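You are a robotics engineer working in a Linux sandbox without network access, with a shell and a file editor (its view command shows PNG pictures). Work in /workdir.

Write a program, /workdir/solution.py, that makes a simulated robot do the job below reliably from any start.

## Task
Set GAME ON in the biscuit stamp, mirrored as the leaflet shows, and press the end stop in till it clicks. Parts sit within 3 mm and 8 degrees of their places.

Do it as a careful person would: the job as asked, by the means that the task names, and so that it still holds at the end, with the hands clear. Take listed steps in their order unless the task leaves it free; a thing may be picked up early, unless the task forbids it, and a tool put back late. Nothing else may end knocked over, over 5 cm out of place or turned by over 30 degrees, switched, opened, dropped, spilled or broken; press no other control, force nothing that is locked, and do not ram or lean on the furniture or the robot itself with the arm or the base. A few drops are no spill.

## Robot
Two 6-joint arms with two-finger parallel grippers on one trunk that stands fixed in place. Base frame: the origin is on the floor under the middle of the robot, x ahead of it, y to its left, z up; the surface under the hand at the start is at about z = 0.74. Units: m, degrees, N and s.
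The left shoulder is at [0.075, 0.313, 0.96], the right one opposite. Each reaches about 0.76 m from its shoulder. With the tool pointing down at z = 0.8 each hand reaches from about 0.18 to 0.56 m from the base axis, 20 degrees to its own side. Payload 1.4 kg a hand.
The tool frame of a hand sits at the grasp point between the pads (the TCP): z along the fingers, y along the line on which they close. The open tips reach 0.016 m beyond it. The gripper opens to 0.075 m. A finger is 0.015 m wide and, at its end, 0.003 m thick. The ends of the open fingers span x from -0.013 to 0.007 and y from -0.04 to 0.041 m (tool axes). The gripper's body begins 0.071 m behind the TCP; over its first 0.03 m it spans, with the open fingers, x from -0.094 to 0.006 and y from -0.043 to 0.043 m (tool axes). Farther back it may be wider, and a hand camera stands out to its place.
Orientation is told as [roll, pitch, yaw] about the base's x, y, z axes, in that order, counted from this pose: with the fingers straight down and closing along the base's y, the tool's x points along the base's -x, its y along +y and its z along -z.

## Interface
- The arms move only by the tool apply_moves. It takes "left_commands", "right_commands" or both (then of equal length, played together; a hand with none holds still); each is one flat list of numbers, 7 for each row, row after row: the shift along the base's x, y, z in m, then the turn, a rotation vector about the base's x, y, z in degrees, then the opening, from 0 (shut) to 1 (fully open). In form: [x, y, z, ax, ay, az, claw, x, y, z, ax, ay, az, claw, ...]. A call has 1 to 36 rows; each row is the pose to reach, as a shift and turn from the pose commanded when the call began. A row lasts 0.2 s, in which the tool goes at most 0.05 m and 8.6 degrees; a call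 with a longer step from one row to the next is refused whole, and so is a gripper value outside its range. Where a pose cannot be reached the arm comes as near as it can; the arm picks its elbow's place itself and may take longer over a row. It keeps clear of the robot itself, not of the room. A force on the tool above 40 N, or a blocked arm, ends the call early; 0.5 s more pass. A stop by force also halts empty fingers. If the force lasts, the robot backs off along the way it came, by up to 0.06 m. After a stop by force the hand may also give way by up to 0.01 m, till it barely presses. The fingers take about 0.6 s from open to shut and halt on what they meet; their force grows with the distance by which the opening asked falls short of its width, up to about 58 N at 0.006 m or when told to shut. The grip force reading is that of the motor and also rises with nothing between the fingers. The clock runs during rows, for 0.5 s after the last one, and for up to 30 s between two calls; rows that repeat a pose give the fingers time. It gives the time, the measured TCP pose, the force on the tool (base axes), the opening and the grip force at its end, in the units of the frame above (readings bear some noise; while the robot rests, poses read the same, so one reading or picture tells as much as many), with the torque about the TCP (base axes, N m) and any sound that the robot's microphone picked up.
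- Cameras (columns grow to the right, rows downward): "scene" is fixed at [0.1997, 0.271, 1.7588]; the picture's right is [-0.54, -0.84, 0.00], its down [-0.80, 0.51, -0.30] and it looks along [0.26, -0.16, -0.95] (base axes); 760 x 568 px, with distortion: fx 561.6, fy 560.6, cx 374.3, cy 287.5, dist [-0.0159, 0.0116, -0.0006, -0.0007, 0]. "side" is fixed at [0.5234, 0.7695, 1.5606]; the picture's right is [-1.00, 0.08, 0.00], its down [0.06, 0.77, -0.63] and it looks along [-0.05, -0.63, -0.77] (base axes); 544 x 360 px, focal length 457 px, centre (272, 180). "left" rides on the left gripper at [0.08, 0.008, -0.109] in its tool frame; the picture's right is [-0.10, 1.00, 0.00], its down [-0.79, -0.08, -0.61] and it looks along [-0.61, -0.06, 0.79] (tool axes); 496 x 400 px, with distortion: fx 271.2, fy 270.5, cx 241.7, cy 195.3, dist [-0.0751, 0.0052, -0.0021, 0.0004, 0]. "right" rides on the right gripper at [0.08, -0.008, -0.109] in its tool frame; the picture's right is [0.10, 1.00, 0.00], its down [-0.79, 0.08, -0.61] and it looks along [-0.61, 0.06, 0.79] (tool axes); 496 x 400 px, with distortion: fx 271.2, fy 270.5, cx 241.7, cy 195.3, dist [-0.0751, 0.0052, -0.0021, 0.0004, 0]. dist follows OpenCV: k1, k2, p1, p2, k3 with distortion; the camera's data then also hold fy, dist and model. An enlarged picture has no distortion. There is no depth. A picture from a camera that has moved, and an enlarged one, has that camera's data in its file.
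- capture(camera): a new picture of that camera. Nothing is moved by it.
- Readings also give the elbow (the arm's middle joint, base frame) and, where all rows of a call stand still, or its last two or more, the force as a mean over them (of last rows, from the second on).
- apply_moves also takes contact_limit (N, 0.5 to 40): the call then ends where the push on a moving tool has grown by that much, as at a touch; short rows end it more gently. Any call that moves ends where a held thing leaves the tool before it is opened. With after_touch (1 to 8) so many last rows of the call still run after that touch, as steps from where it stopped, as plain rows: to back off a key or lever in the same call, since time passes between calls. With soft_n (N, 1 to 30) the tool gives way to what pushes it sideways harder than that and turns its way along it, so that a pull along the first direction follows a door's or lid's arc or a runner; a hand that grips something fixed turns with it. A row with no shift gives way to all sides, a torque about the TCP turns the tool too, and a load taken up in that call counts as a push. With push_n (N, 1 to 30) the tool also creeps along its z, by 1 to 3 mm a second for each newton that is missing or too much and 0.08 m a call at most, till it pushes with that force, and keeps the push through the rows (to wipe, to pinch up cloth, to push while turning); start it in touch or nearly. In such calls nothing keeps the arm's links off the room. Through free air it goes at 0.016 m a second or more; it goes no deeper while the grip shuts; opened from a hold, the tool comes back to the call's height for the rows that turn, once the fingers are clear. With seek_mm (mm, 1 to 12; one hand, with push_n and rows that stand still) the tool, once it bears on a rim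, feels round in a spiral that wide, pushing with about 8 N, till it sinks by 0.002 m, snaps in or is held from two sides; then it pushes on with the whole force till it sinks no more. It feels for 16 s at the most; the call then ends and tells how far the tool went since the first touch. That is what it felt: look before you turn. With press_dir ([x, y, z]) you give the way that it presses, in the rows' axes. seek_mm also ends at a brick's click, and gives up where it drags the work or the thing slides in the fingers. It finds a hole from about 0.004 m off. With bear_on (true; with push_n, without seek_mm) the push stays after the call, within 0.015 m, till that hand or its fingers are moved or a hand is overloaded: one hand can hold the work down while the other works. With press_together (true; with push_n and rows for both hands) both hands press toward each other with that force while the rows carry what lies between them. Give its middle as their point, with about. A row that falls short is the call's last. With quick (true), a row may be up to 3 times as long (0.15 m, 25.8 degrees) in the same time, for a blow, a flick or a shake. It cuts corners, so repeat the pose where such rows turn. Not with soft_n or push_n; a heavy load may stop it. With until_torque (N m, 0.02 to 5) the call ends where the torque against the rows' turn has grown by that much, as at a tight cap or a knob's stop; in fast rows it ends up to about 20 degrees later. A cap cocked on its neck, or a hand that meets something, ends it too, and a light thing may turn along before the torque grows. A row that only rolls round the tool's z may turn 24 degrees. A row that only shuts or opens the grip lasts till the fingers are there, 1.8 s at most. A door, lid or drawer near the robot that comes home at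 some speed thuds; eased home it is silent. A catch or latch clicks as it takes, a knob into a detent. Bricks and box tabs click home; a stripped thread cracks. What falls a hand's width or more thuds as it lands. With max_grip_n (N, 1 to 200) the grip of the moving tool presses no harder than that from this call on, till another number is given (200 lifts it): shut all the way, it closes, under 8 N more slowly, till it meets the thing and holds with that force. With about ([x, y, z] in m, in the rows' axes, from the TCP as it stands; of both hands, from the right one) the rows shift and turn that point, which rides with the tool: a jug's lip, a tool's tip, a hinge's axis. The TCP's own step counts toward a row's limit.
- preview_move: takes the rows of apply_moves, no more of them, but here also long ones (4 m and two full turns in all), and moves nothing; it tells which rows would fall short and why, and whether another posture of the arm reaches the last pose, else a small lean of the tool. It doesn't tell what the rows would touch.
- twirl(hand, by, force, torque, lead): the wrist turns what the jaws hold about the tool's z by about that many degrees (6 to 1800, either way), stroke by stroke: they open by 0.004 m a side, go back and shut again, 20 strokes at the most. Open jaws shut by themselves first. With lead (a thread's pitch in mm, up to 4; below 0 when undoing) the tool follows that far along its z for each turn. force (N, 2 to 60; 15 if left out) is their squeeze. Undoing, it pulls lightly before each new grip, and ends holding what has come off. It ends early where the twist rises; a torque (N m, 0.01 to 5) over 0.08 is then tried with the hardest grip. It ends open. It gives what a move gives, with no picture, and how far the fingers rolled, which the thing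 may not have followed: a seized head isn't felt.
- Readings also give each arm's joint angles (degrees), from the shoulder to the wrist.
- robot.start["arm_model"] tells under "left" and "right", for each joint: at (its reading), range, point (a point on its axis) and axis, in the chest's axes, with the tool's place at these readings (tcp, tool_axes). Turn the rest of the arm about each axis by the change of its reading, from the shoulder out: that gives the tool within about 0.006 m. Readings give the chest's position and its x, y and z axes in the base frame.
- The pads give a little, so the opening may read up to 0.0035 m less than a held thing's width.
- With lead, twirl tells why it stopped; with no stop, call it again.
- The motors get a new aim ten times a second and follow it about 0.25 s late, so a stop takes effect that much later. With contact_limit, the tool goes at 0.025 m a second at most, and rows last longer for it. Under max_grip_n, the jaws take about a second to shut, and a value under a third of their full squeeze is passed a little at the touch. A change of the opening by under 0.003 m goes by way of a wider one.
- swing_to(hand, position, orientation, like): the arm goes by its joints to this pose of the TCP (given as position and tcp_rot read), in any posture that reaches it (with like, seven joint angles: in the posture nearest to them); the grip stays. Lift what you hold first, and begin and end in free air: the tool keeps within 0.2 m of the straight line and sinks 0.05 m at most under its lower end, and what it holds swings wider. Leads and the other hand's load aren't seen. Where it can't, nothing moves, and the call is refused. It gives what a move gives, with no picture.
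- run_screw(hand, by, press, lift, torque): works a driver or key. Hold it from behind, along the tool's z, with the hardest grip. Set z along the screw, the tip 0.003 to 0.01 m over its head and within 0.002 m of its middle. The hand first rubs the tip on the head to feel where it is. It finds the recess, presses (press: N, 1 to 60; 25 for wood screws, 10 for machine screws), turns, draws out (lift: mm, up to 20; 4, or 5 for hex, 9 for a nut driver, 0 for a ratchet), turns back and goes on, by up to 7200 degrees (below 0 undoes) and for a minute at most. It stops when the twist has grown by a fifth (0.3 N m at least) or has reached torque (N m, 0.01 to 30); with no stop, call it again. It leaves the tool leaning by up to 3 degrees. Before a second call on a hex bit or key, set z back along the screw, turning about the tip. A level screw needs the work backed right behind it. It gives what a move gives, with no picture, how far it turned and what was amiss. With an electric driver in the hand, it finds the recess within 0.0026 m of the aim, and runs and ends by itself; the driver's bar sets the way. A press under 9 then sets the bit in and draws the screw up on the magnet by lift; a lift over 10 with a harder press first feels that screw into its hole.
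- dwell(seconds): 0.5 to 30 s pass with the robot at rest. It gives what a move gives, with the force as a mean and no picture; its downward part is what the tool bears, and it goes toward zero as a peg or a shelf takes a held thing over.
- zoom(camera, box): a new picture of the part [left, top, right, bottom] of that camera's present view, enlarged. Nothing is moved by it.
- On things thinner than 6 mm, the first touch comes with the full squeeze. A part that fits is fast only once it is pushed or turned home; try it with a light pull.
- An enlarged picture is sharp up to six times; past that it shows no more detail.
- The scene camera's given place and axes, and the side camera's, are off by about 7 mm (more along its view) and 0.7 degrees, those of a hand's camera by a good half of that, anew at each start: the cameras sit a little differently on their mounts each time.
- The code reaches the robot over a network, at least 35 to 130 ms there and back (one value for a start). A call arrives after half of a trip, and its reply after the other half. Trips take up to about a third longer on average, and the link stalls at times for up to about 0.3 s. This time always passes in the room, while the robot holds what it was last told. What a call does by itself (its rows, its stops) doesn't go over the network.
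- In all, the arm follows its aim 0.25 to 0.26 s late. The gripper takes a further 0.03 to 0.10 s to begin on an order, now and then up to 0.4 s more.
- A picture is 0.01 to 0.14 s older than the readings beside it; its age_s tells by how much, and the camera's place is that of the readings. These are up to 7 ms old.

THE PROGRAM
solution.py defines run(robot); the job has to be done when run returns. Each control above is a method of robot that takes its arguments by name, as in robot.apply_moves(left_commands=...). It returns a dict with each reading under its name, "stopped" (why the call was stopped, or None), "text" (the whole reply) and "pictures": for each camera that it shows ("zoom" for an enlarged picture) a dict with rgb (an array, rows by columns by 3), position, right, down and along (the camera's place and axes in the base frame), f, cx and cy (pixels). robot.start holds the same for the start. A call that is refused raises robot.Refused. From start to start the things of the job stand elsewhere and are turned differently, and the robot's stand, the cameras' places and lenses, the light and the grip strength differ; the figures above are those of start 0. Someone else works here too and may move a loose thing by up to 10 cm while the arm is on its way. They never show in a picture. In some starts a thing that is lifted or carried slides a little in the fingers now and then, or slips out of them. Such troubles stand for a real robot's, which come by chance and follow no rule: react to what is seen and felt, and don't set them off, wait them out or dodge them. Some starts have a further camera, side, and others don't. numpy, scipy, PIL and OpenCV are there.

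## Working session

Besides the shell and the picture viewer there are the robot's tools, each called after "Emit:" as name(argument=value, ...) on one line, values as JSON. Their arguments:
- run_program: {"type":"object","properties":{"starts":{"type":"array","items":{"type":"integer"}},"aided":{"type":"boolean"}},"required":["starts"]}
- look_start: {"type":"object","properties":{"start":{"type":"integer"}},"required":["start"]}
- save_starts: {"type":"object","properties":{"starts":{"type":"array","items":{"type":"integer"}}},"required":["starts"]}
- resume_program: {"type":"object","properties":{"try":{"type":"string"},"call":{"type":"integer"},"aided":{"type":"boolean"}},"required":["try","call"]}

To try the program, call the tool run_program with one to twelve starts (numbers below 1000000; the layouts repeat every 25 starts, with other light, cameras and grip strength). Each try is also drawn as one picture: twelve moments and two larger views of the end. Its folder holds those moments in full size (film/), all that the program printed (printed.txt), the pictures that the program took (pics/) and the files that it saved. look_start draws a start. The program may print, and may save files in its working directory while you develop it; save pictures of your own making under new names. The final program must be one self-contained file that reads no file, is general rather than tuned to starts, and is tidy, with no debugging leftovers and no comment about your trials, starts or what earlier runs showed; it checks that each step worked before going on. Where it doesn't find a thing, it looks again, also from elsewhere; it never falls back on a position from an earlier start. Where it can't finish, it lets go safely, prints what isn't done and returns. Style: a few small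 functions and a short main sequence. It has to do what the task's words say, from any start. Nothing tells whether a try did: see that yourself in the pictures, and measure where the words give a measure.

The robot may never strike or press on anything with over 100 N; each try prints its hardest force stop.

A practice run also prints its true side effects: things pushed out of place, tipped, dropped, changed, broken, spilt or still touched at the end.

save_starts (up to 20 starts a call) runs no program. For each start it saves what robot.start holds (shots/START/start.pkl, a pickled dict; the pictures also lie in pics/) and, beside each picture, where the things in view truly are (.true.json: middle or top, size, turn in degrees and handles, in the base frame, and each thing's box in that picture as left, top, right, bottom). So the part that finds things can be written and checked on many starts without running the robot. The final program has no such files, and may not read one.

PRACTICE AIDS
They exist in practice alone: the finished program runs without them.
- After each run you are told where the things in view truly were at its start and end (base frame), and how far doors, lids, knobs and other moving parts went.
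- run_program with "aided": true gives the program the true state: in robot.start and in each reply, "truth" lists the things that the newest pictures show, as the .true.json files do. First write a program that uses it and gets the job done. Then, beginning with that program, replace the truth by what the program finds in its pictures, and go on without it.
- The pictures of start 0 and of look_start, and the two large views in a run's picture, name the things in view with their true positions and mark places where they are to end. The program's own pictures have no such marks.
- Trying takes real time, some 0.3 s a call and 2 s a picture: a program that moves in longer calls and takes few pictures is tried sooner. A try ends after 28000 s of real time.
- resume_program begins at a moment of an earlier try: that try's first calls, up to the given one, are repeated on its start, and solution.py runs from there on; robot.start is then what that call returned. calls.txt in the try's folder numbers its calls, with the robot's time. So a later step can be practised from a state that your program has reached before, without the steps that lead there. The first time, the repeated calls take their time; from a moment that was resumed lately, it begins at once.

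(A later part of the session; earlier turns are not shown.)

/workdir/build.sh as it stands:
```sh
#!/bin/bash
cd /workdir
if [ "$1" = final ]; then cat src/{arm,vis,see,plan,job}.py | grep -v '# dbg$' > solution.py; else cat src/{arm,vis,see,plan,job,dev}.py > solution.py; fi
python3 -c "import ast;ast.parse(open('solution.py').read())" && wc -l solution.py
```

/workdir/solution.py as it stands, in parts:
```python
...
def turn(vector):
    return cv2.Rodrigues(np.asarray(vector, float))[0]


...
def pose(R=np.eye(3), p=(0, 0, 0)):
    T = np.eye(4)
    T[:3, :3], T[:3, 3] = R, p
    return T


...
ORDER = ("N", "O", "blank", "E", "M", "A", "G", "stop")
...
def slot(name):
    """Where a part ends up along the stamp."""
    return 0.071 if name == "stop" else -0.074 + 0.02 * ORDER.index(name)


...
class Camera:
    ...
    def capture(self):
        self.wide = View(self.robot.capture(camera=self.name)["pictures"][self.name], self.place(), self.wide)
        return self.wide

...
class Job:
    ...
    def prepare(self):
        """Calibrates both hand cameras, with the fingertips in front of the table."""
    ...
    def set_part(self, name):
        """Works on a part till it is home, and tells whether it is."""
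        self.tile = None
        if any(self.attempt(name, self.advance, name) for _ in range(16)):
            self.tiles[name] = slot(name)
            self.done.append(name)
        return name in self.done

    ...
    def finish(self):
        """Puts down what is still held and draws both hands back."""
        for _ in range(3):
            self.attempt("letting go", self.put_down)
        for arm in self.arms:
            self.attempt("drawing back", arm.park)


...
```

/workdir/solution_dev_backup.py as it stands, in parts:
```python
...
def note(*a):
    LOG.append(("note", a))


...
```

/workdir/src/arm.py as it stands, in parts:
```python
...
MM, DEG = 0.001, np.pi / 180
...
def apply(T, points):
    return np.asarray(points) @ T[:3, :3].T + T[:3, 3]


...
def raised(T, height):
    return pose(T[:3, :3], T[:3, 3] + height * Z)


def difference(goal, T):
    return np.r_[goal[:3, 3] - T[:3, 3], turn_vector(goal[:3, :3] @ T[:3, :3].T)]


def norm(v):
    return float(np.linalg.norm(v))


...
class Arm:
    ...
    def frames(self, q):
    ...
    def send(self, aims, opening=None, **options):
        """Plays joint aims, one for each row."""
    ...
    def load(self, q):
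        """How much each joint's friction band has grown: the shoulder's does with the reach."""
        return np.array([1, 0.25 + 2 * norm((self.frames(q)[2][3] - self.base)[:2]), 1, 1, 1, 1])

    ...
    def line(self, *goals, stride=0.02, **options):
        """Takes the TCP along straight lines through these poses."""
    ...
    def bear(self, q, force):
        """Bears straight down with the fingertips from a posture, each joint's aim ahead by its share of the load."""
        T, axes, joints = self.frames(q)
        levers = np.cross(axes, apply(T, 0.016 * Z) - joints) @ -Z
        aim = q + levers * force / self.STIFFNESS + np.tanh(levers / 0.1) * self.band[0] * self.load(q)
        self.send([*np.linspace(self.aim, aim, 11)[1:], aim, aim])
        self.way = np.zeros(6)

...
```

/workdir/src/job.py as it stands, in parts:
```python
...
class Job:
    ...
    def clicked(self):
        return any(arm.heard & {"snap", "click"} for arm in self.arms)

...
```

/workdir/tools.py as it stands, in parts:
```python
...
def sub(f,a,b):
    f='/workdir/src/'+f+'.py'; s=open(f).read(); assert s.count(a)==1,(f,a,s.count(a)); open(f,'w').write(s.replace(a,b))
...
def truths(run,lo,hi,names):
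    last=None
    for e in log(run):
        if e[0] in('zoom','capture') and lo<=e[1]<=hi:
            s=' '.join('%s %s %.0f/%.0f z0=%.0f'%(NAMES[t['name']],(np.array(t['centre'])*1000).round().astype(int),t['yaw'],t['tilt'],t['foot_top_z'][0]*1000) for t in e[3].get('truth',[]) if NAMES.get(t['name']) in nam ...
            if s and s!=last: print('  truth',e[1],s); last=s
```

```bash
cd /workdir; export OMP_NUM_THREADS=1; python3 - <<'E'
from tools import sub
sub('arm','''    def bear(self, q, force):
        """Bears straight down with the fingertips from a posture, each joint's aim ahead by its share of the load."""
        T, axes, joints = self.frames(q)
        levers = np.cross(axes, apply(T, 0.016 * Z) - joints) @ -Z
        aim = q + levers * force / self.STIFFNESS + np.tanh(levers / 0.1) * self.band[0] * self.load(q)
        self.send([*np.linspace(self.aim, aim, 11)[1:], aim, aim])
        self.way = np.zeros(6)
''','''    def bear(self, force):
        """Bears straight down with the fingertips, each joint's aim ahead by its share of the load, and eases off."""
        T, axes, joints = self.frames(self.q)
        levers = np.cross(axes, apply(T, 0.016 * Z) - joints) @ -Z
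        aim = self.q + levers * force / self.STIFFNESS + np.tanh(levers / 0.1) * self.band[0] * self.load(self.q)
        aims = np.linspace(self.aim, aim, 11)
        self.send([*aims[1:], aim, aim])
        note("borne", force, difference(self.T, T) / ([MM] * 3 + [DEG] * 3), self.force, self.heard)  # dbg
        self.send(aims[::-2])
        self.way = np.zeros(6)
''')
sub('job','''        above, posture = arm.T, arm.q
        for force in forces:
            if not self.clicked() and norm(difference(arm.T, above)[:2]) < 0.008:
                arm.bear(posture, force)
                note("bear", force, difference(arm.T, above) / ([MM] * 3 + [DEG] * 3), arm.force, self.clicked())  # dbg
        arm.line(raised(arm.T, 0.005), raised(arm.T, 0.02), stride=0.003)
''','''        above = arm.T
        for force in forces:
            if not self.clicked() and norm(difference(arm.T, above)[:2]) < 0.006:
                arm.bear(force)
                note("bear", force, difference(arm.T, above) / ([MM] * 3 + [DEG] * 3), arm.force, self.clicked())  # dbg
        arm.line(raised(arm.T, 0.02), stride=0.005)
''')
E
./build.sh; grep -n "^ *79[0-9]" runs/014_start50/calls.txt | cut -c1-120; cat runs/014_start50/calls.txt | sed -n 1,3p | cut -c1-200; ls runs | grep resum
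```

```text
1341 solution.py
790:790 1665.5 s apply_moves
791:791 1673.4 s apply_moves
792:792 1678.4 s apply_moves
793:793 1678.5 s capture
794:794 1678.7 s zoom
795:795 1679.3 s zoom
796:796 1688.8 s apply_moves
797:797 1694.9 s apply_moves
798:798 1695.0 s zoom
799:799 1700.9 s apply_moves
1 1.1 s swing_to
2 2.1 s apply_moves
3 2.2 s zoom
```

```bash
cd /workdir; cat > src/hook_press.py <<'E'


def _run(robot):
    robot.start = dict(robot.start)
    robot.start["pictures"] = {c: robot.capture(camera=c)["pictures"][c] for c in ("scene", "left", "right")}
    job = Job(robot)
    job.prepare()
    job.done = list(ORDER[:7])
    job.tiles = {n: slot(n) for n in ORDER}
    job.stamp = pose(turn(-98.1 * DEG * Z), (0.5296, 0.0774, 0.74))
    print(job.set_part("stop"))
    job.finish()
E
./build.sh; cat src/hook_press.py >> solution.py
```

```text
1341 solution.py
```

Emit:
resume_program(try="014_start50", call=792, aided=true)

```text
start 50: the program ran to its end; ended at 1983 s after 92 calls; force stops 0; side effects: none; picture: runs/015_start50/film.png
truly, at the start (base frame, m): biscuit stamp middle [0.551, 0.072, 0.756], turned -96.0 degrees; purple letter tile middle [0.36, 0.064, 0.75], turned -64.0 degrees; blue letter tile middle [0.377, 0.3, 0.75], turned -41.0 degrees; blank tile middle [0.618, 0.424, 0.749], turned 49.0 degrees; green letter tile middle [0.448, 0.109, 0.75], turned -111.0 degrees; pink letter tile middle [0.58, 0.226, 0.754], turned 119.0 degrees; orange letter tile middle [0.463, -0.028, 0.75], turned -179.0 degrees; red letter tile middle [0.369, 0.372, 0.75], turned -130.0 degrees; end stop middle [0.41, -0.108, 0.749], turned 172.0 degrees; teal letter tile middle [0.568, 0.291, 0.754], turned -90.0 degrees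; grey tile tray middle [0.568, 0.291, 0.745], turned -90.0 degrees; brown letter tile middle [0.521, -0.23, 0.754], turned -96.0 degrees; cream tile tray middle [0.554, -0.178, 0.745], turned -88.0 degrees
truly, at the end (base frame, m): biscuit stamp middle [0.565, 0.087, 0.756], turned -91.0 degrees; purple letter tile middle [0.566, 0.16, 0.768], turned -91.0 degrees; blue letter tile middle [0.566, 0.14, 0.768], turned -91.0 degrees; blank tile middle [0.566, 0.12, 0.767], turned 89.0 degrees; green letter tile middle [0.565, 0.1, 0.768], turned -91.0 degrees; pink letter tile middle [0.566, 0.057, 0.768], turned 179.0 degrees; orange letter tile middle [0.566, 0.027, 0.772], turned -149.0 degrees; red letter tile middle [0.464, -0.023, 0.75], turned -176.0 degrees; end stop middle [0.478, 0.013, 0.752], turned -108.0 degrees; brown letter tile middle [0.521, -0.23, 0.754], turned -96.0 degrees; teal letter tile middle [0.568, 0.291, 0.754], turned -90.0 degrees; grey tile tray middle [0.568, 0.291, 0.745], turned -90.0 degrees; cream tile tray middle [0.554, -0.178, 0.745], turned -88.0 degrees
stop: it or the bay is out of reach
stop: it or the bay is out of reach
stop: it or the bay is out of reach
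stop: it or the bay is out of reach
stop: it or the bay is out of reach
stop: it or the bay is out of reach
stop: it or the bay is out of reach
stop: it or the bay is out of reach
stop: it or the bay is out of reach
stop: it or the bay is out of reach
stop: it or the bay is out of reach
stop: it or the bay is out of reach
stop: it or the bay is out of reach
stop: it or the bay is out of reach
stop: it or the bay is out of reach
stop: it or the bay is out of reach
False
```

```bash
cd /workdir; cat > src/hook_press.py <<'E'


def _run(robot):
    job = Job(robot)
    job.prepare()
    print(job.set_part("stop"))
    job.finish()
E
./build.sh; cat src/hook_press.py >> solution.py
```

```text
1341 solution.py
```

Emit:
run_program(starts=[50,75,82,84,85,77], aided=true)

```text
start 50: the program ran to its end; ended at 129 s after 59 calls; force stops 0; side effects: none; picture: runs/016_start50/film.png
truly, at the start (base frame, m): biscuit stamp middle [0.551, 0.072, 0.756], turned -96.0 degrees; purple letter tile middle [0.36, 0.064, 0.75], turned -64.0 degrees; blue letter tile middle [0.377, 0.3, 0.75], turned -41.0 degrees; blank tile middle [0.618, 0.424, 0.749], turned 49.0 degrees; green letter tile middle [0.448, 0.109, 0.75], turned -111.0 degrees; pink letter tile middle [0.58, 0.226, 0.754], turned 119.0 degrees; orange letter tile middle [0.463, -0.028, 0.75], turned -179.0 degrees; red letter tile middle [0.369, 0.372, 0.75], turned -130.0 degrees; end stop middle [0.41, -0.108, 0.749], turned 172.0 degrees; teal letter tile middle [0.568, 0.291, 0.754], turned -90.0 degrees; grey tile tray middle [0.568, 0.291, 0.745], turned -90.0 degrees; brown letter tile middle [0.521, -0.23, 0.754], turned -96.0 degrees; cream tile tray middle [0.554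, -0.178, 0.745], turned -88.0 degrees
truly, at the end (base frame, m): biscuit stamp middle [0.551, 0.072, 0.756], turned -97.0 degrees; purple letter tile middle [0.36, 0.064, 0.75], turned -64.0 degrees; blue letter tile middle [0.377, 0.3, 0.75], turned -41.0 degrees; blank tile middle [0.618, 0.424, 0.749], turned 49.0 degrees; green letter tile middle [0.448, 0.109, 0.75], turned -111.0 degrees; pink letter tile middle [0.58, 0.226, 0.754], turned 119.0 degrees; orange letter tile middle [0.463, -0.028, 0.75], turned -179.0 degrees; red letter tile middle [0.369, 0.372, 0.75], turned -130.0 degrees; end stop middle [0.543, 0.002, 0.767], turned -96.0 degrees; brown letter tile middle [0.521, -0.23, 0.754], turned -96.0 degrees; teal letter tile middle [0.568, 0.291, 0.754], turned -90.0 degrees; grey tile tray middle [0.568, 0.291, 0.745], turned -90.0 degrees; cream tile tray middle [0.554, -0.178, 0.745], turned -88.0 degrees
True

start 75: the program ran to its end; ended at 1602 s after 411 calls; force stops 0; side effects: none; picture: runs/016_start75/film.png
truly, at the start (base frame, m): biscuit stamp middle [0.551, 0.072, 0.756], turned -96.0 degrees; purple letter tile middle [0.36, 0.064, 0.75], turned -64.0 degrees; blue letter tile middle [0.377, 0.3, 0.75], turned -41.0 degrees; blank tile middle [0.618, 0.424, 0.749], turned 49.0 degrees; green letter tile middle [0.448, 0.109, 0.75], turned -111.0 degrees; pink letter tile middle [0.58, 0.226, 0.754], turned 119.0 degrees; orange letter tile middle [0.463, -0.028, 0.75], turned -179.0 degrees; red letter tile middle [0.369, 0.372, 0.75], turned -130.0 degrees; end stop middle [0.41, -0.108, 0.749], turned 172.0 degrees; teal letter tile middle [0.568, 0.291, 0.754], turned -90.0 degrees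; grey tile tray middle [0.568, 0.291, 0.745], turned -90.0 degrees; brown letter tile middle [0.521, -0.23, 0.754], turned -96.0 degrees; cream tile tray middle [0.554, -0.178, 0.745], turned -88.0 degrees
truly, at the end (base frame, m): biscuit stamp middle [0.551, 0.072, 0.756], turned -96.0 degrees; purple letter tile middle [0.36, 0.064, 0.75], turned -64.0 degrees; blue letter tile middle [0.377, 0.3, 0.75], turned -41.0 degrees; blank tile middle [0.618, 0.424, 0.749], turned 49.0 degrees; green letter tile middle [0.448, 0.109, 0.75], turned -111.0 degrees; pink letter tile middle [0.58, 0.226, 0.754], turned 119.0 degrees; orange letter tile middle [0.463, -0.028, 0.75], turned -179.0 degrees; red letter tile middle [0.369, 0.372, 0.75], turned -130.0 degrees; end stop middle [0.543, 0.002, 0.767], turned -94.0 degrees; brown letter tile middle [0.521, -0.23, 0.754], turned -96.0 degrees; teal letter tile middle [0.568, 0.291, 0.754], turned -90.0 degrees; grey tile tray middle [0.568, 0.291, 0.745], turned -90.0 degrees; cream tile tray middle [0.554, -0.178, 0.745], turned -88.0 degrees
stop: a pose is out of reach
stop: it or the stamp was not found
stop: it or the stamp was not found
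stop: it or the stamp was not found
stop: it or the stamp was not found
stop: it or the stamp was not found
stop: no click was heard
True

start 82: the program ran to its end; ended at 127 s after 61 calls; force stops 0; side effects: none; picture: runs/016_start82/film.png
truly, at the start (base frame, m): biscuit stamp middle [0.556, -0.006, 0.756], turned -172.0 degrees; purple letter tile middle [0.525, 0.178, 0.75], turned -22.0 degrees; blue letter tile middle [0.393, 0.246, 0.75], turned -158.0 degrees; blank tile middle [0.623, 0.152, 0.749], turned -114.0 degrees; green letter tile middle [0.564, -0.299, 0.75], turned -3.0 degrees; pink letter tile middle [0.416, 0.363, 0.75], turned 149.0 degrees; orange letter tile middle [0.422, -0.082, 0.75], turned -1.0 degrees; red letter tile middle [0.438, 0.287, 0.75], turned 169.0 degrees; end stop middle [0.564, -0.105, 0.753], turned -133.0 degrees; brown letter tile middle [0.519, -0.22, 0.754], turned -98.0 degrees; teal letter tile middle [0.557, 0.31, 0.754], turned -90.0 degrees; cream tile tray middle [0.555, -0.17, 0.745], turned -90.0 degrees; grey tile tray middle [0.557, 0.31, 0.745], turned -90.0 degrees
truly, at the end (base frame, m): biscuit stamp middle [0.556, -0.006, 0.756], turned -172.0 degrees; purple letter tile middle [0.525, 0.178, 0.75], turned -22.0 degrees; blue letter tile middle [0.393, 0.246, 0.75], turned -158.0 degrees; blank tile middle [0.623, 0.152, 0.749], turned -114.0 degrees; green letter tile middle [0.564, -0.299, 0.75], turned -3.0 degrees; pink letter tile middle [0.416, 0.363, 0.75], turned 149.0 degrees; orange letter tile middle [0.422, -0.082, 0.75], turned -1.0 degrees; red letter tile middle [0.438, 0.287, 0.75], turned 169.0 degrees; end stop middle [0.486, -0.015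, 0.767], turned -171.0 degrees; brown letter tile middle [0.519, -0.22, 0.754], turned -98.0 degrees; teal letter tile middle [0.557, 0.31, 0.754], turned -90.0 degrees; grey tile tray middle [0.557, 0.31, 0.745], turned -90.0 degrees; cream tile tray middle [0.555, -0.17, 0.745], turned -90.0 degrees
True

start 84: the program ran to its end; ended at 113 s after 62 calls; force stops 0; side effects: none; picture: runs/016_start84/film.png
truly, at the start (base frame, m): biscuit stamp middle [0.493, 0.106, 0.756], turned -88.0 degrees; purple letter tile middle [0.59, -0.244, 0.75], turned 133.0 degrees; blue letter tile middle [0.359, 0.411, 0.75], turned 156.0 degrees; blank tile middle [0.614, 0.142, 0.749], turned 0.0 degrees; green letter tile middle [0.494, -0.053, 0.754], turned -170.0 degrees; pink letter tile middle [0.601, 0.084, 0.75], turned -99.0 degrees; orange letter tile middle [0.606, -0.106, 0.75], turned -172.0 degrees; red letter tile middle [0.339, 0.223, 0.75], turned -137.0 degrees; end stop middle [0.413, 0.015, 0.749], turned -75.0 degrees; teal letter tile middle [0.503, 0.367, 0.754], turned -86.0 degrees; grey tile tray middle [0.503, 0.367, 0.745], turned -86.0 degrees; brown letter tile middle [0.469, -0.17, 0.754], turned -98.0 degrees; cream tile tray middle [0.505, -0.12, 0.745], turned -90.0 degrees; stamp leaflet middle [0.756, 0.182, 0.873], turned -85.0 degrees
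truly, at the end (base frame, m): biscuit stamp middle [0.493, 0.106, 0.756], turned -88.0 degrees; purple letter tile middle [0.59, -0.244, 0.75], turned 133.0 degrees; blue letter tile middle [0.359, 0.411, 0.75], turned 156.0 degrees; blank tile middle [0.614, 0.142, 0.749], turned 0.0 degrees; green letter tile middle [0.494, -0.053, 0.754], turned -170.0 degrees; pink letter tile middle [0.601, 0.084, 0.75], turned -99.0 degrees; orange letter tile middle [0.606, -0.106, 0.75], turned -172.0 degrees; red letter tile middle [0.339, 0.223, 0.75], turned -137.0 degrees; end stop middle [0.495, 0.035, 0.767], turned -88.0 degrees; teal letter tile middle [0.503, 0.367, 0.754], turned -86.0 degrees; brown letter tile middle [0.469, -0.17, 0.754], turned -98.0 degrees; grey tile tray middle [0.503, 0.367, 0.745], turned -86.0 degrees; cream tile tray middle [0.505, -0.12, 0.745], turned -90.0 degrees
True

start 85: the program ran to its end; ended at 120 s after 64 calls; force stops 0; side effects: none; picture: runs/016_start85/film.png
truly, at the start (base frame, m): biscuit stamp middle [0.374, 0.003, 0.756], turned 161.0 degrees; purple letter tile middle [0.453, -0.218, 0.754], turned 98.0 degrees; blue letter tile middle [0.584, 0.063, 0.75], turned 139.0 degrees; blank tile middle [0.421, 0.384, 0.749], turned -155.0 degrees; green letter tile middle [0.517, -0.342, 0.75], turned 167.0 degrees; pink letter tile middle [0.53, 0.046, 0.75], turned 90.0 degrees; orange letter tile middle [0.511, -0.18, 0.754], turned 167.0 degrees; red letter tile middle [0.371, 0.282, 0.75], turned -45.0 degrees; end stop middle [0.381, -0.109, 0.749], turned -88.0 degrees; brown letter tile middle [0.475, -0.265, 0.754], turned -98.0 degrees; cream tile tray middle [0.511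, -0.215, 0.745], turned -90.0 degrees; teal letter tile middle [0.506, 0.241, 0.754], turned -88.0 degrees; grey tile tray middle [0.506, 0.241, 0.745], turned -88.0 degrees
truly, at the end (base frame, m): biscuit stamp middle [0.374, 0.003, 0.756], turned 161.0 degrees; purple letter tile middle [0.453, -0.218, 0.754], turned 98.0 degrees; blue letter tile middle [0.584, 0.063, 0.75], turned 139.0 degrees; blank tile middle [0.421, 0.384, 0.749], turned -155.0 degrees; green letter tile middle [0.517, -0.342, 0.75], turned 167.0 degrees; pink letter tile middle [0.53, 0.046, 0.75], turned 90.0 degrees; orange letter tile middle [0.511, -0.18, 0.754], turned 167.0 degrees; red letter tile middle [0.371, 0.282, 0.75], turned -45.0 degrees; end stop middle [0.307, 0.026, 0.767], turned 162.0 degrees; brown letter tile middle [0.475, -0.265, 0.754], turned -98.0 degrees; teal letter tile middle [0.506, 0.241, 0.754], turned -88.0 degrees; grey tile tray middle [0.506, 0.241, 0.745], turned -88.0 degrees; cream tile tray middle [0.511, -0.215, 0.745], turned -90.0 degrees
True

start 77: the program ran to its end; ended at 165 s after 93 calls; force stops 0; side effects: none; picture: runs/016_start77/film.png
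truly, at the start (base frame, m): biscuit stamp middle [0.446, 0.098, 0.756], turned -2.0 degrees; purple letter tile middle [0.455, -0.037, 0.75], turned -157.0 degrees; blue letter tile middle [0.539, -0.022, 0.75], turned 27.0 degrees; blank tile middle [0.571, 0.175, 0.749], turned -38.0 degrees; green letter tile middle [0.473, 0.019, 0.75], turned -138.0 degrees; pink letter tile middle [0.621, 0.362, 0.75], turned -157.0 degrees; orange letter tile middle [0.404, -0.099, 0.75], turned 90.0 degrees; red letter tile middle [0.351, 0.295, 0.75], turned 0.0 degrees; end stop middle [0.44, -0.149, 0.753], turned 9.0 degrees; brown letter tile middle [0.469, -0.22, 0.754], turned -98.0 degrees; teal letter tile middle [0.5, 0.306, 0.754], turned -93.0 degrees; grey tile tray middle [0.5, 0.306, 0.745], turned -93.0 degrees; cream tile tray middle [0.505, -0.17, 0.745], turned -90.0 degrees; stamp leaflet middle [0.751, 0.048, 0.873], turned -84.0 degrees
truly, at the end (base frame, m): biscuit stamp middle [0.446, 0.098, 0.756], turned -2.0 degrees; purple letter tile middle [0.455, -0.037, 0.75], turned -157.0 degrees; blue letter tile middle [0.539, -0.022, 0.75], turned 27.0 degrees; blank tile middle [0.571, 0.175, 0.749], turned -38.0 degrees; green letter tile middle [0.473, 0.019, 0.75], turned -138.0 degrees; pink letter tile middle [0.621, 0.362, 0.75], turned -157.0 degrees; orange letter tile middle [0.404, -0.099, 0.75], turned 90.0 degrees; red letter tile middle [0.351, 0.295, 0.75], turned 0.0 degrees; end stop middle [0.516, 0.096, 0.767], turned -1.0 degrees; brown letter tile middle [0.469, -0.22, 0.754], turned -98.0 degrees; teal letter tile middle [0.5, 0.306, 0.754], turned -93.0 degrees; grey tile tray middle [0.5, 0.306, 0.745], turned -93.0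 degrees; cream tile tray middle [0.505, -0.17, 0.745], turned -90.0 degrees
True
```

```bash
cd /workdir; export OMP_NUM_THREADS=1; for s in 50 75 82 84 85 77; do echo == $s; python3 lg.py 016_start$s press borne bear SETBACK; done; python3 lg.py 016_start75 8 110 | cut -c1-150 | head -70
```

```text
== 50
39 press 0.79 left R(tilt 20)
   52 l t=110 rows=12 cmd=[-27.4 17.3 -35.4] p=[534.5 -3.3 792.2] F=[1.8 -1.8 7.9] gap=0.0  snap
52 borne 5 [-1.0 0.4 -6.6 -0.0 0.4 0.0] [1.8 -1.8 7.9] {'snap'}
53 bear 5 [-0.4 0.4 -4.2 0.2 0.1 0.0] [-4.7 3.9 0.3] True
== 75
27 SETBACK stop a pose is out of reach
81 SETBACK stop it or the stamp was not found
124 SETBACK stop it or the stamp was not found
167 SETBACK stop it or the stamp was not found
211 SETBACK stop it or the stamp was not found
254 SETBACK stop it or the stamp was not found
370 press 0.79 left R(tilt 20)
380 borne 5 [-1.4 -0.7 -4.5 -0.0 0.1 -0.1] [2.5 -2.5 8.9] {'snap'}
381 bear 5 [-0.2 0.4 -2.5 0.1 -0.2 0.2] [-1.1 0.5 3.5] False
382 borne 9 [-2.6 0.2 -4.1 0.2 0.5 -0.1] [-3.0 2.0 10.5] {'snap'}
383 bear 9 [0.1 0.4 -3.1 0.3 -0.5 0.3] [-1.2 -0.7 4.5] False
384 borne 14 [-3.0 0.3 -7.0 0.2 0.6 -0.2] [0.9 -1.4 17.5] {'snap'}
385 bear 14 [1.1 1.4 -4.5 0.3 -0.9 0.4] [-2.4 0.8 4.2] False
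386 SETBACK stop no click was heard
391 press 0.79 left R(tilt 20)
400 borne 5 [-1.8 0.4 -4.6 0.4 0.3 -0.1] [2.6 -0.7 6.3] {'snap'}
401 bear 5 [-0.4 0.5 -3.0 0.2 0.1 -0.1] [-4.5 1.7 3.7] False
402 borne 9 [-1.9 -0.1 -4.1 0.3 0.3 -0.2] [2.8 -1.9 12.2] {'snap'}
403 bear 9 [-0.2 -0.2 -3.4 0.2 0.0 -0.1] [-3.7 1.9 3.1] False
   404 l t=1588 rows=12 cmd=[-57.7 35.7 -74.3] p=[538.5 3.9 790.8] F=[1.0 0.1 15.9] gap=0.0  snap
404 borne 14 [-3.2 2.1 -6.8 0.7 0.9 -0.1] [1.0 0.1 15.9] {'snap'}
405 bear 14 [-0.6 1.3 -4.8 0.1 0.3 -0.0] [-3.8 1.6 3.2] True
== 82
42 press 0.28 left R(tilt 10)
   54 l t=108 rows=12 cmd=[-17.3 15.5 -23.0] p=[481.4 -24.5 796.0] F=[0.2 -0.5 6.3] gap=0.2  snap
54 borne 5 [-0.7 0.5 -5.7 0.1 0.5 -0.0] [0.2 -0.5 6.3] {'snap'}
55 bear 5 [0.1 -0.5 -4.0 -0.0 0.1 -0.1] [-4.2 3.4 1.7] True
== 84
46 press 0.28 left R(tilt 10)
   55 l t=98 rows=12 cmd=[-10.5 15.7 -19.4] p=[492.2 32.7 793.0] F=[1.7 0.1 6.2] gap=0.7  snap
55 borne 5 [-3.4 2.6 -7.6 0.6 0.7 0.0] [1.7 0.1 6.2] {'snap'}
56 bear 5 [-3.2 1.5 -6.1 0.3 0.6 -0.0] [0.1 1.1 2.8] True
== 85
47 press 0.00 left R(tilt 0)
   57 l t=105 rows=12 cmd=[-7.4 4.5 -14.4] p=[308.7 28.1 796.6] F=[-0.2 0.0 4.2] gap=0.0  snap
57 borne 5 [-3.5 1.2 -7.4 0.4 0.7 0.0] [-0.2 0.0 4.2] {'snap'}
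58 bear 5 [-3.1 2.4 -6.4 0.6 0.9 0.1] [-3.0 2.2 0.3] True
== 77
77 press 0.23 left R(tilt 5)
   86 l t=151 rows=12 cmd=[-13.7 11.0 -17.8] p=[512.0 97.8 791.6] F=[-1.3 0.9 5.9] gap=0.3  snap
86 borne 5 [-2.7 2.2 -5.6 0.4 0.5 0.0] [-1.3 0.9 5.9] {'snap'}
87 bear 5 [-1.9 0.7 -4.7 0.3 0.4 -0.1] [-2.5 1.7 3.8] True
10 stamp scene [0.82 0.90] [-0.43 0.44]
11 tile scene stop 1.78 <399.8 -116.0 740.6|0.0 -0.0 172.7>
11 survey stop <541.8 65.3 740.0|-1.2 -0.4 -96.4> <399.8 -116.0 740.6|0.0 -0.0 172.7> [22]
11 off stop [124.9 -121.1 -20.1 0.6 1.2 -90.9]
11 plan stop 3.72 right <3.5 -0.0 26.6|180.0 30.0 -0.0> 0.00 <534.4 -5.4 760.9|-1.2 -0.4 -96.4> True
13 see_tile stop 0.83 <406.7 -102.7 737.7|-1.8 -0.3 171.7> <34.4 12.9 81.5|179.2 30.1 1.2> 0.92
15 see_tile stop 0.87 <406.0 -104.0 737.3|-1.9 -0.2 172.0> <21.5 -3.5 45.6|179.5 30.0 -0.4> 0.94
19 see_tile stop 0.92 <406.0 -104.7 737.4|-2.0 -0.2 171.9> <17.6 0.0 40.9|178.2 29.7 -0.8> 0.94
24 closing <10.0 -0.5 24.9|178.4 29.3 -0.2> <9.8 0.0 26.3|180.0 30.0 -0.0>
25 gap 17.30 17.80
27 see_held stop 0.62 <9.4 0.2 25.1|180.0 30.3 -0.0> [-1.0 0.2 0.3 -0.0 0.3 0.0]
27 SETBACK stop a pose is out of reach
30 stamp scene [0.91] [0.43]
30 survey stop <541.8 65.3 740.0|-1.2 -0.4 -96.4> <0.0 0.0 0.0|0.0 -0.0 0.0> [21]
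30 off stop [49.2 -516.3 -768.3 1.2 -0.7 96.4]
30 plan stop 7.36 right <4.5 0.2 26.4|-180.0 30.3 0.0> 0.00 <350.0 -20.0 740.0|0.0 -0.0 -120.0> False
40 stamp scene [0.91] [0.43]
41 tile scene stop 0.40 <338.0 -32.0 740.0|0.0 -0.0 -128.0>
42 tile scene stop 0.40 <710.0 212.0 740.0|0.0 -0.0 0.0>
43 tile scene stop 0.40 <738.0 36.0 740.0|0.0 -0.0 0.0>
43 fallen scene stop 0.25 <340.0 -20.0 752.0|0.0 90.0 0.0>
43 fallen scene stop 0.38 <702.4 213.0 756.0|118.1 -3.8 4.9>
43 fallen scene stop 0.26 <734.3 30.0 752.0|178.2 89.2 -152.8>
45 stamp side [0.42] [-0.26]
46 stamp side [0.42] [-0.28]
47 tile side stop 0.40 <338.0 -32.0 740.0|0.0 -0.0 -128.0>
47 fallen side stop 0.25 <340.0 -20.0 752.0|0.0 90.0 0.0>
50 tile left stop 0.40 <338.0 -32.0 740.0|0.0 -0.0 -128.0>
50 fallen left stop 0.25 <340.0 -20.0 752.0|0.0 90.0 0.0>
53 tile left stop 0.40 <338.0 -32.0 740.0|0.0 -0.0 -128.0>
53 fallen left stop 0.25 <340.0 -20.0 752.0|0.0 90.0 0.0>
56 tile left stop 0.40 <338.0 -32.0 740.0|0.0 -0.0 -128.0>
56 fallen left stop 0.25 <340.0 -20.0 752.0|0.0 90.0 0.0>
59 tile left stop 0.40 <338.0 -32.0 740.0|0.0 -0.0 -128.0>
59 fallen left stop 0.25 <340.0 -20.0 752.0|0.0 90.0 0.0>
63 tile right stop 0.40 <338.0 -32.0 740.0|0.0 -0.0 -128.0>
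64 tile right stop 0.88 <467.0 -342.8 740.0|-0.0 0.1 86.6>
65 tile right stop 0.59 <469.2 -300.5 740.0|-0.0 -0.1 87.4>
66 tile right stop 0.40 <486.0 -330.0 740.0|0.0 -0.0 0.0>
66 fallen right stop 0.25 <340.0 -20.0 752.0|0.0 90.0 0.0>
66 fallen right stop 0.71 <457.3 -342.1 756.0|119.1 0.8 86.0>
66 fallen right stop 0.50 <454.1 -304.4 751.7|79.8 85.4 80.6>
66 fallen right stop 0.33 <479.3 -340.0 752.1|98.7 82.1 -96.6>
69 tile right stop 0.40 <338.0 -32.0 740.0|0.0 -0.0 -128.0>
70 tile right stop 0.71 <457.2 -106.2 740.0|-0.1 -0.0 -2.8>
71 tile right stop 0.53 <461.9 -68.1 740.0|-0.0 -0.0 87.7>
71 fallen right stop 0.25 <340.0 -20.0 752.0|0.0 90.0 0.0>
71 fallen right stop 0.55 <453.9 -108.9 758.1|179.9 0.4 86.6>
71 fallen right stop 0.52 <446.5 -72.0 751.5|60.2 83.7 62.0>
74 tile right stop 0.40 <338.0 -32.0 740.0|0.0 -0.0 -128.0>
75 tile right stop 0.69 <561.2 -158.0 740.0|-0.0 0.0 -2.6>
75 fallen right stop 0.25 <340.0 -20.0 752.0|0.0 90.0 0.0>
75 fallen right stop 0.59 <549.2 -157.3 751.9|-51.4 89.3 -54.4>
78 tile right stop 0.40 <338.0 -32.0 740.0|0.0 -0.0 -128.0>
79 tile right stop 0.81 <559.3 -340.8 740.0|-0.0 0.1 86.3>
80 tile right stop 0.59 <561.2 -300.8 740.1|-0.0 -0.0 87.5>
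80 fallen right stop 0.25 <340.0 -20.0 752.0|0.0 90.0 0.0>
80 fallen right stop 0.73 <549.6 -340.1 756.1|119.1 -0.9 87.8>
80 fallen right stop 0.52 <546.2 -304.1 751.9|91.1 85.1 92.3>
81 SETBACK stop it or the stamp was not found
83 stamp scene [0.91] [0.44]
84 tile scene stop 0.40 <338.0 -32.0 740.0|0.0 -0.0 -128.0>
85 tile scene stop 0.40 <710.0 212.0 740.0|0.0 -0.0 0.0>
86 tile scene stop 0.40 <738.0 36.0 740.0|0.0 -0.0 0.0>
86 fallen scene stop 0.25 <340.0 -20.0 752.0|0.0 90.0 0.0>
86 fallen scene stop 0.41 <702.4 213.0 756.0|117.9 -3.6 4.5>
86 fallen scene stop 0.28 <734.2 30.4 752.0|-102.3 87.6 -72.8>
88 stamp side [0.42] [-0.25]
89 stamp side [0.43] [-0.25]
90 tile side stop 0.40 <338.0 -32.0 740.0|0.0 -0.0 -128.0>
```

```bash
cd /workdir; export OMP_NUM_THREADS=1; python3 - <<'E'
from tools import *
truths('016_start75',0,420,['stop'])
E
python3 lg.py 016_start75 27 39 moves | cut -c1-150; python3 lg.py 016_start75 255 410 survey plan closing gap miss SETBACK see_held see_tile | cut -c1-170
```

```text
  truth 3 stop [ 410 -108  749] 172/0 z0=740
  truth 27 stop [ 406 -109  800] 172/1 z0=791
  truth 29 stop [ 213 -321  909] 68/29 z0=894
  truth 30 stop [ 213 -320  909] 68/29 z0=894
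  truth 39 stop [ 206 -322  909] 67/27 z0=895
  truth 40 stop [ 205 -322  909] 67/27 z0=895
  truth 41 stop [ 205 -322  910] 67/27 z0=895
  truth 42 stop [ 205 -322  910] 67/27 z0=896
  truth 44 stop [ 206 -323  911] 67/27 z0=897
  truth 47 stop [ 207 -323  912] 67/27 z0=897
  truth 49 stop [ 207 -324  912] 67/27 z0=898
  truth 50 stop [ 207 -324  913] 67/27 z0=898
  truth 52 stop [ 208 -324  913] 67/27 z0=899
  truth 55 stop [ 208 -324  914] 67/27 z0=899
  truth 58 stop [ 208 -325  914] 67/27 z0=899
  truth 62 stop [ 363 -334  871] 180/18 z0=859
  truth 63 stop [ 363 -333  871] 180/18 z0=859
  truth 64 stop [ 364 -333  871] 180/18 z0=859
  truth 65 stop [ 364 -333  872] 180/18 z0=859
  truth 68 stop [ 363 -101  869] -180/17 z0=856
  truth 70 stop [ 364 -101  869] -180/17 z0=856
  truth 73 stop [ 463 -151  870] -180/18 z0=857
  truth 75 stop [ 464 -151  870] -180/18 z0=857
  truth 77 stop [ 462 -330  866] -180/19 z0=853
  truth 79 stop [ 462 -330  866] -180/19 z0=854
  truth 80 stop [ 463 -330  866] -180/19 z0=854
  truth 82 stop [ 209 -323  913] 68/27 z0=898
  truth 84 stop [ 209 -323  913] 67/27 z0=898
  truth 86 stop [ 209 -323  912] 67/27 z0=898
  truth 87 stop [ 208 -323  912] 67/27 z0=897
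  truth 89 stop [ 207 -323  912] 67/27 z0=897
  truth 90 stop [ 207 -323  911] 67/27 z0=897
  truth 92 stop [ 206 -323  911] 67/27 z0=897
  truth 95 stop [ 206 -323  911] 67/27 z0=896
  truth 98 stop [ 206 -323  910] 67/27 z0=896
  truth 101 stop [ 205 -323  910] 67/27 z0=896
  truth 105 stop [ 360 -332  870] 180/19 z0=857
  truth 107 stop [ 361 -332  870] 180/19 z0=857
  truth 108 stop [ 361 -332  870] 180/19 z0=858
  truth 110 stop [ 365 -103  868] 180/18 z0=856
  truth 112 stop [ 365 -102  868] 180/18 z0=856
  truth 113 stop [ 365 -102  869] 180/17 z0=856
  truth 115 stop [ 463 -151  870] -180/18 z0=858
  truth 117 stop [ 464 -151  870] -180/18 z0=858
  truth 118 stop [ 464 -151  871] -180/18 z0=858
  truth 120 stop [ 463 -329  865] 180/19 z0=853
  truth 122 stop [ 463 -329  866] 180/19 z0=853
  truth 123 stop [ 463 -330  866] 180/19 z0=853
  truth 125 stop [ 209 -324  913] 68/27 z0=898
  truth 126 stop [ 208 -324  913] 67/27 z0=898
  truth 129 stop [ 208 -324  912] 67/27 z0=898
  truth 130 stop [ 207 -324  912] 67/27 z0=897
  truth 132 stop [ 207 -323  912] 67/27 z0=897
  truth 133 stop [ 207 -323  911] 67/27 z0=897
  truth 135 stop [ 206 -323  911] 67/27 z0=897
  truth 138 stop [ 205 -323  911] 66/27 z0=896
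  truth 141 stop [ 205 -323  910] 66/27 z0=896
  truth 148 stop [ 360 -332  869] 180/19 z0=857
  truth 150 stop [ 361 -332  870] 180/19 z0=857
  truth 153 stop [ 365 -101  870] 180/17 z0=858
  truth 158 stop [ 462 -151  869] -180/18 z0=857
  truth 161 stop [ 463 -151  869] -180/18 z0=857
  truth 163 stop [ 460 -329  864] -180/20 z0=852
  truth 168 stop [ 208 -323  912] 68/27 z0=897
  truth 169 stop [ 208 -323  912] 67/27 z0=897
  truth 170 stop [ 208 -324  912] 67/27 z0=897
  truth 171 stop [ 207 -324  912] 67/27 z0=897
  truth 173 stop [ 207 -324  911] 67/27 z0=897
  truth 176 stop [ 206 -324  911] 67/27 z0=897
  truth 178 stop [ 206 -323  911] 67/27 z0=896
  truth 181 stop [ 205 -323  910] 66/27 z0=896
  truth 191 stop [ 361 -333  870] 180/19 z0=857
  truth 192 stop [ 361 -333  870] -180/19 z0=857
  truth 193 stop [ 361 -333  870] -180/19 z0=858
  truth 194 stop [ 362 -332  870] -180/19 z0=858
  truth 197 stop [ 365 -102  869] 180/18 z0=857
  truth 200 stop [ 365 -101  870] 180/18 z0=857
  truth 202 stop [ 464 -150  870] -180/18 z0=858
  truth 207 stop [ 461 -329  864] -180/20 z0=852
  truth 210 stop [ 462 -329  865] -180/20 z0=852
  truth 212 stop [ 210 -322  912] 68/28 z0=898
  truth 213 stop [ 210 -322  912] 67/28 z0=898
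  truth 214 stop [ 209 -323  912] 67/28 z0=898
  truth 219 stop [ 208 -323  912] 67/28 z0=897
  truth 222 stop [ 207 -323  911] 66/28 z0=896
  truth 228 stop [ 206 -323  910] 66/28 z0=896
  truth 235 stop [ 358 -333  870] 180/20 z0=858
  truth 237 stop [ 359 -332  871] 180/20 z0=858
  truth 240 stop [ 365 -101  868] -180/18 z0=855
  truth 242 stop [ 365 -101  868] -180/18 z0=856
  truth 243 stop [ 365 -100  868] -180/18 z0=856
  truth 245 stop [ 462 -150  871] -180/18 z0=859
  truth 247 stop [ 463 -150  871] -180/18 z0=859
  truth 250 stop [ 463 -329  865] -180/20 z0=852
  truth 251 stop [ 463 -329  865] -179/20 z0=852
  truth 255 stop [ 210 -323  913] 68/28 z0=898
  truth 256 stop [ 209 -323  913] 67/28 z0=898
  truth 257 stop [ 209 -324  912] 67/28 z0=898
  truth 258 stop [286 -98 768] -137/108 z0=748
  truth 259 stop [ 303 -122  749] -162/180 z0=740
  truth 281 stop [364 -10 752] -62/119 z0=735
  truth 307 stop [414  33 749] 180/0 z0=740
  truth 323 stop [412  31 797] 179/1 z0=788
  truth 326 stop [544   8 817] -96/3 z0=808
  truth 328 stop [541   3 777] -96/0 z0=768
  truth 332 stop [543   2 777] -98/12 z0=765
  truth 336 stop [543   0 778] -97/13 z0=766
  truth 339 stop [541  -1 775] -97/13 z0=763
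  truth 343 stop [542   1 775] -98/14 z0=763
  truth 348 stop [544  -1 772] -98/11 z0=760
  truth 352 stop [543   1 773] -97/11 z0=761
  truth 356 stop [542   0 773] -97/11 z0=761
  truth 357 stop [542   0 773] -97/11 z0=762
  truth 358 stop [542   0 774] -97/11 z0=762
  truth 363 stop [543   4 772] -97/13 z0=760
  truth 368 stop [542   3 770] -95/20 z0=758
  truth 389 stop [543   2 769] -91/8 z0=758
  truth 409 stop [543   2 767] -94/0 z0=758
27 see_held stop 0.62 <9.4 0.2 25.1|180.0 30.3 -0.0> [-1.0 0.2 0.3 -0.0 0.3 0.0]
27 SETBACK stop a pose is out of reach
   28 r t=52 rows=34 cmd=[-192.1 -221.1 103.5] p=[215.0 -324.2 927.5] F=[0.5 1.0 -0.9] gap=17.3  
30 stamp scene [0.91] [0.43]
30 survey stop <541.8 65.3 740.0|-1.2 -0.4 -96.4> <0.0 0.0 0.0|0.0 -0.0 0.0> [21]
30 off stop [49.2 -516.3 -768.3 1.2 -0.7 96.4]
30 plan stop 7.36 right <4.5 0.2 26.4|-180.0 30.3 0.0> 0.00 <350.0 -20.0 740.0|0.0 -0.0 -120.0> False
   31 r t=64 rows=36 cmd=[125.1 276.5 -97.6] p=[332.8 -55.2 832.7] F=[-3.0 -1.5 -0.1] gap=17.3  
   32 r t=66 rows=7 cmd=[17.8 41.6 -14.5] p=[353.1 -12.6 819.8] F=[-3.5 -3.4 1.6] gap=17.3  
   33 r t=67 rows=5 cmd=[-7.3 -6.4 -52.1] p=[353.5 -10.6 775.8] F=[0.5 -0.5 2.8] gap=17.3  
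   34 r t=69 rows=7 cmd=[1.6 -5.2 -14.1] p=[353.8 -11.9 767.9] F=[-1.5 -1.8 6.5] gap=17.3  
   35 r t=70 rows=2 cmd=[0.0 0.0 0.0] p=[352.8 -12.9 760.5] F=[-0.3 0.2 2.3] gap=30.0  
   36 r t=72 rows=7 cmd=[6.5 5.7 71.7] p=[352.9 -13.1 811.8] F=[-0.6 0.0 -2.0] gap=30.0  
   37 r t=80 rows=36 cmd=[-107.1 -221.3 70.4] p=[254.9 -227.3 897.8] F=[2.3 0.5 0.4] gap=30.0  
   38 r t=83 rows=11 cmd=[-38.8 -93.4 34.6] p=[209.8 -321.7 923.9] F=[-0.1 0.4 -2.2] gap=30.0  
264 survey stop <541.8 65.3 740.0|-1.2 -0.4 -96.4> <314.2 -128.9 758.1|179.5 1.0 18.2> [22]
264 plan stop 30.98 right <0.0 8.2 0.4|0.0 30.0 -90.0> 0.00 <350.0 -20.0 740.0|0.0 -0.0 120.0> False
266 see_tile stop 0.72 <301.5 -118.3 763.8|179.7 1.1 17.2> <-12.1 -19.5 48.2|-29.1 -0.0 91.2> 0.74
268 see_tile stop 0.91 <301.7 -120.0 763.6|179.8 1.0 16.5> <-5.7 1.7 22.6|-30.1 0.9 90.3> 0.96
271 closing <7.3 -0.1 3.7|-30.2 0.4 90.3> <6.8 0.0 4.0|-30.0 0.0 90.0>
272 gap 23.90 24.00
285 survey stop <541.8 65.3 740.0|-1.1 -0.4 -96.4> <347.1 -20.8 757.0|120.8 -1.7 118.0> [21]
285 plan stop 20.78 left <0.0 14.1 11.3|0.0 80.0 -90.0> 0.00 <410.0 20.0 740.0|0.0 -0.0 0.0> False
288 see_tile stop 0.95 <351.6 -21.6 759.5|120.8 -0.7 119.8> <-16.0 -20.0 63.9|-79.6 -1.5 88.7> 0.93
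290 see_tile stop 0.76 <353.9 -18.5 759.7|120.6 -0.2 120.0> <0.3 -1.1 31.3|-80.4 -0.7 90.0> 0.90
292 see_tile stop 0.88 <353.9 -18.3 760.6|120.8 0.3 120.5> <6.8 0.7 27.8|-80.0 -0.8 89.7> 0.91
296 closing <13.3 0.2 12.2|-81.3 -0.9 90.1> <12.3 -0.0 12.0|-80.0 0.0 90.0>
297 gap 24.10 24.00
309 survey stop <541.8 65.3 740.0|-1.2 -0.4 -96.4> <404.3 25.5 739.0|-0.1 -0.0 0.1> [21]
309 plan stop 5.06 right <-4.6 0.0 28.2|180.0 35.0 180.0> 0.00 <534.4 -5.4 760.9|1.2 0.4 83.6> True
312 see_tile stop 0.96 <409.7 38.1 738.0|2.4 1.4 -0.2> <42.2 -0.4 71.4|-177.8 -36.0 -179.9> 0.91
314 see_tile stop 0.96 <410.9 34.8 738.3|2.3 1.0 -0.6> <23.4 -4.3 44.0|179.7 -34.7 -179.7> 0.93
317 see_tile stop 0.94 <411.5 34.4 738.5|2.4 0.9 -0.7> <18.6 0.5 39.6|-179.0 -34.3 180.0> 0.93
320 closing <12.3 -1.4 25.8|-179.0 -34.7 179.3> <11.2 0.0 25.6|180.0 -35.0 180.0>
321 gap 17.20 17.80
323 see_held stop 0.93 <10.6 0.1 25.0|-180.0 -35.6 -179.9> [-1.8 0.1 -0.7 -0.0 0.6 0.1]
328 see_held stop 0.89 <13.5 -0.0 28.2|180.0 -46.1 -179.9> [3.0 -0.1 3.1 0.0 10.6 -0.1]
328 miss [0.7 -2.7 6.4 -1.0 -11.5 0.3] 9.90
332 see_held stop 0.96 <15.0 0.0 29.8|179.9 -46.9 -180.0> [1.5 0.0 1.6 0.1 0.7 -0.1]
332 miss [-1.9 0.0 5.3 2.3 0.5 -1.8] 8.84
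336 see_held stop 0.95 <15.0 0.0 29.8|179.9 -46.9 -180.0> [0.0 -0.0 -0.0 0.0 0.0 0.0]
336 miss [0.1 -0.4 6.3 1.9 1.6 -1.3] 9.75
339 miss [2.6 -1.7 3.7 1.7 2.0 -0.5] 7.15
343 miss [-1.2 -1.0 3.7 1.2 2.4 -1.4] 7.22
348 miss [1.1 1.6 0.9 4.1 -0.8 -2.3] 4.44
352 miss [-0.0 0.1 1.8 4.4 -0.6 -0.8] 5.27
356 miss [0.2 -0.3 1.9 3.9 -0.7 -1.3] 5.41
357 miss [0.2 -0.4 2.1 4.1 -0.7 -1.3] 5.55
358 miss [0.3 -0.4 2.3 4.0 -0.7 -1.3] 5.78
363 miss [-2.3 -0.2 0.7 2.1 2.2 -0.7] 4.17
370 survey stop <541.5 65.2 740.0|-1.1 -0.4 -96.5> <533.0 -6.0 757.4|-1.1 -0.4 -95.5> [22]
386 SETBACK stop no click was heard
391 survey stop <541.8 65.4 740.0|-1.1 -0.4 -96.4> <533.2 -5.0 757.5|-1.1 -0.4 -90.5> [22]
   404 l t=1588 rows=12 cmd=[-57.7 35.7 -74.3] p=[538.5 3.9 790.8] F=[1.0 0.1 15.9] gap=0.0  snap
```

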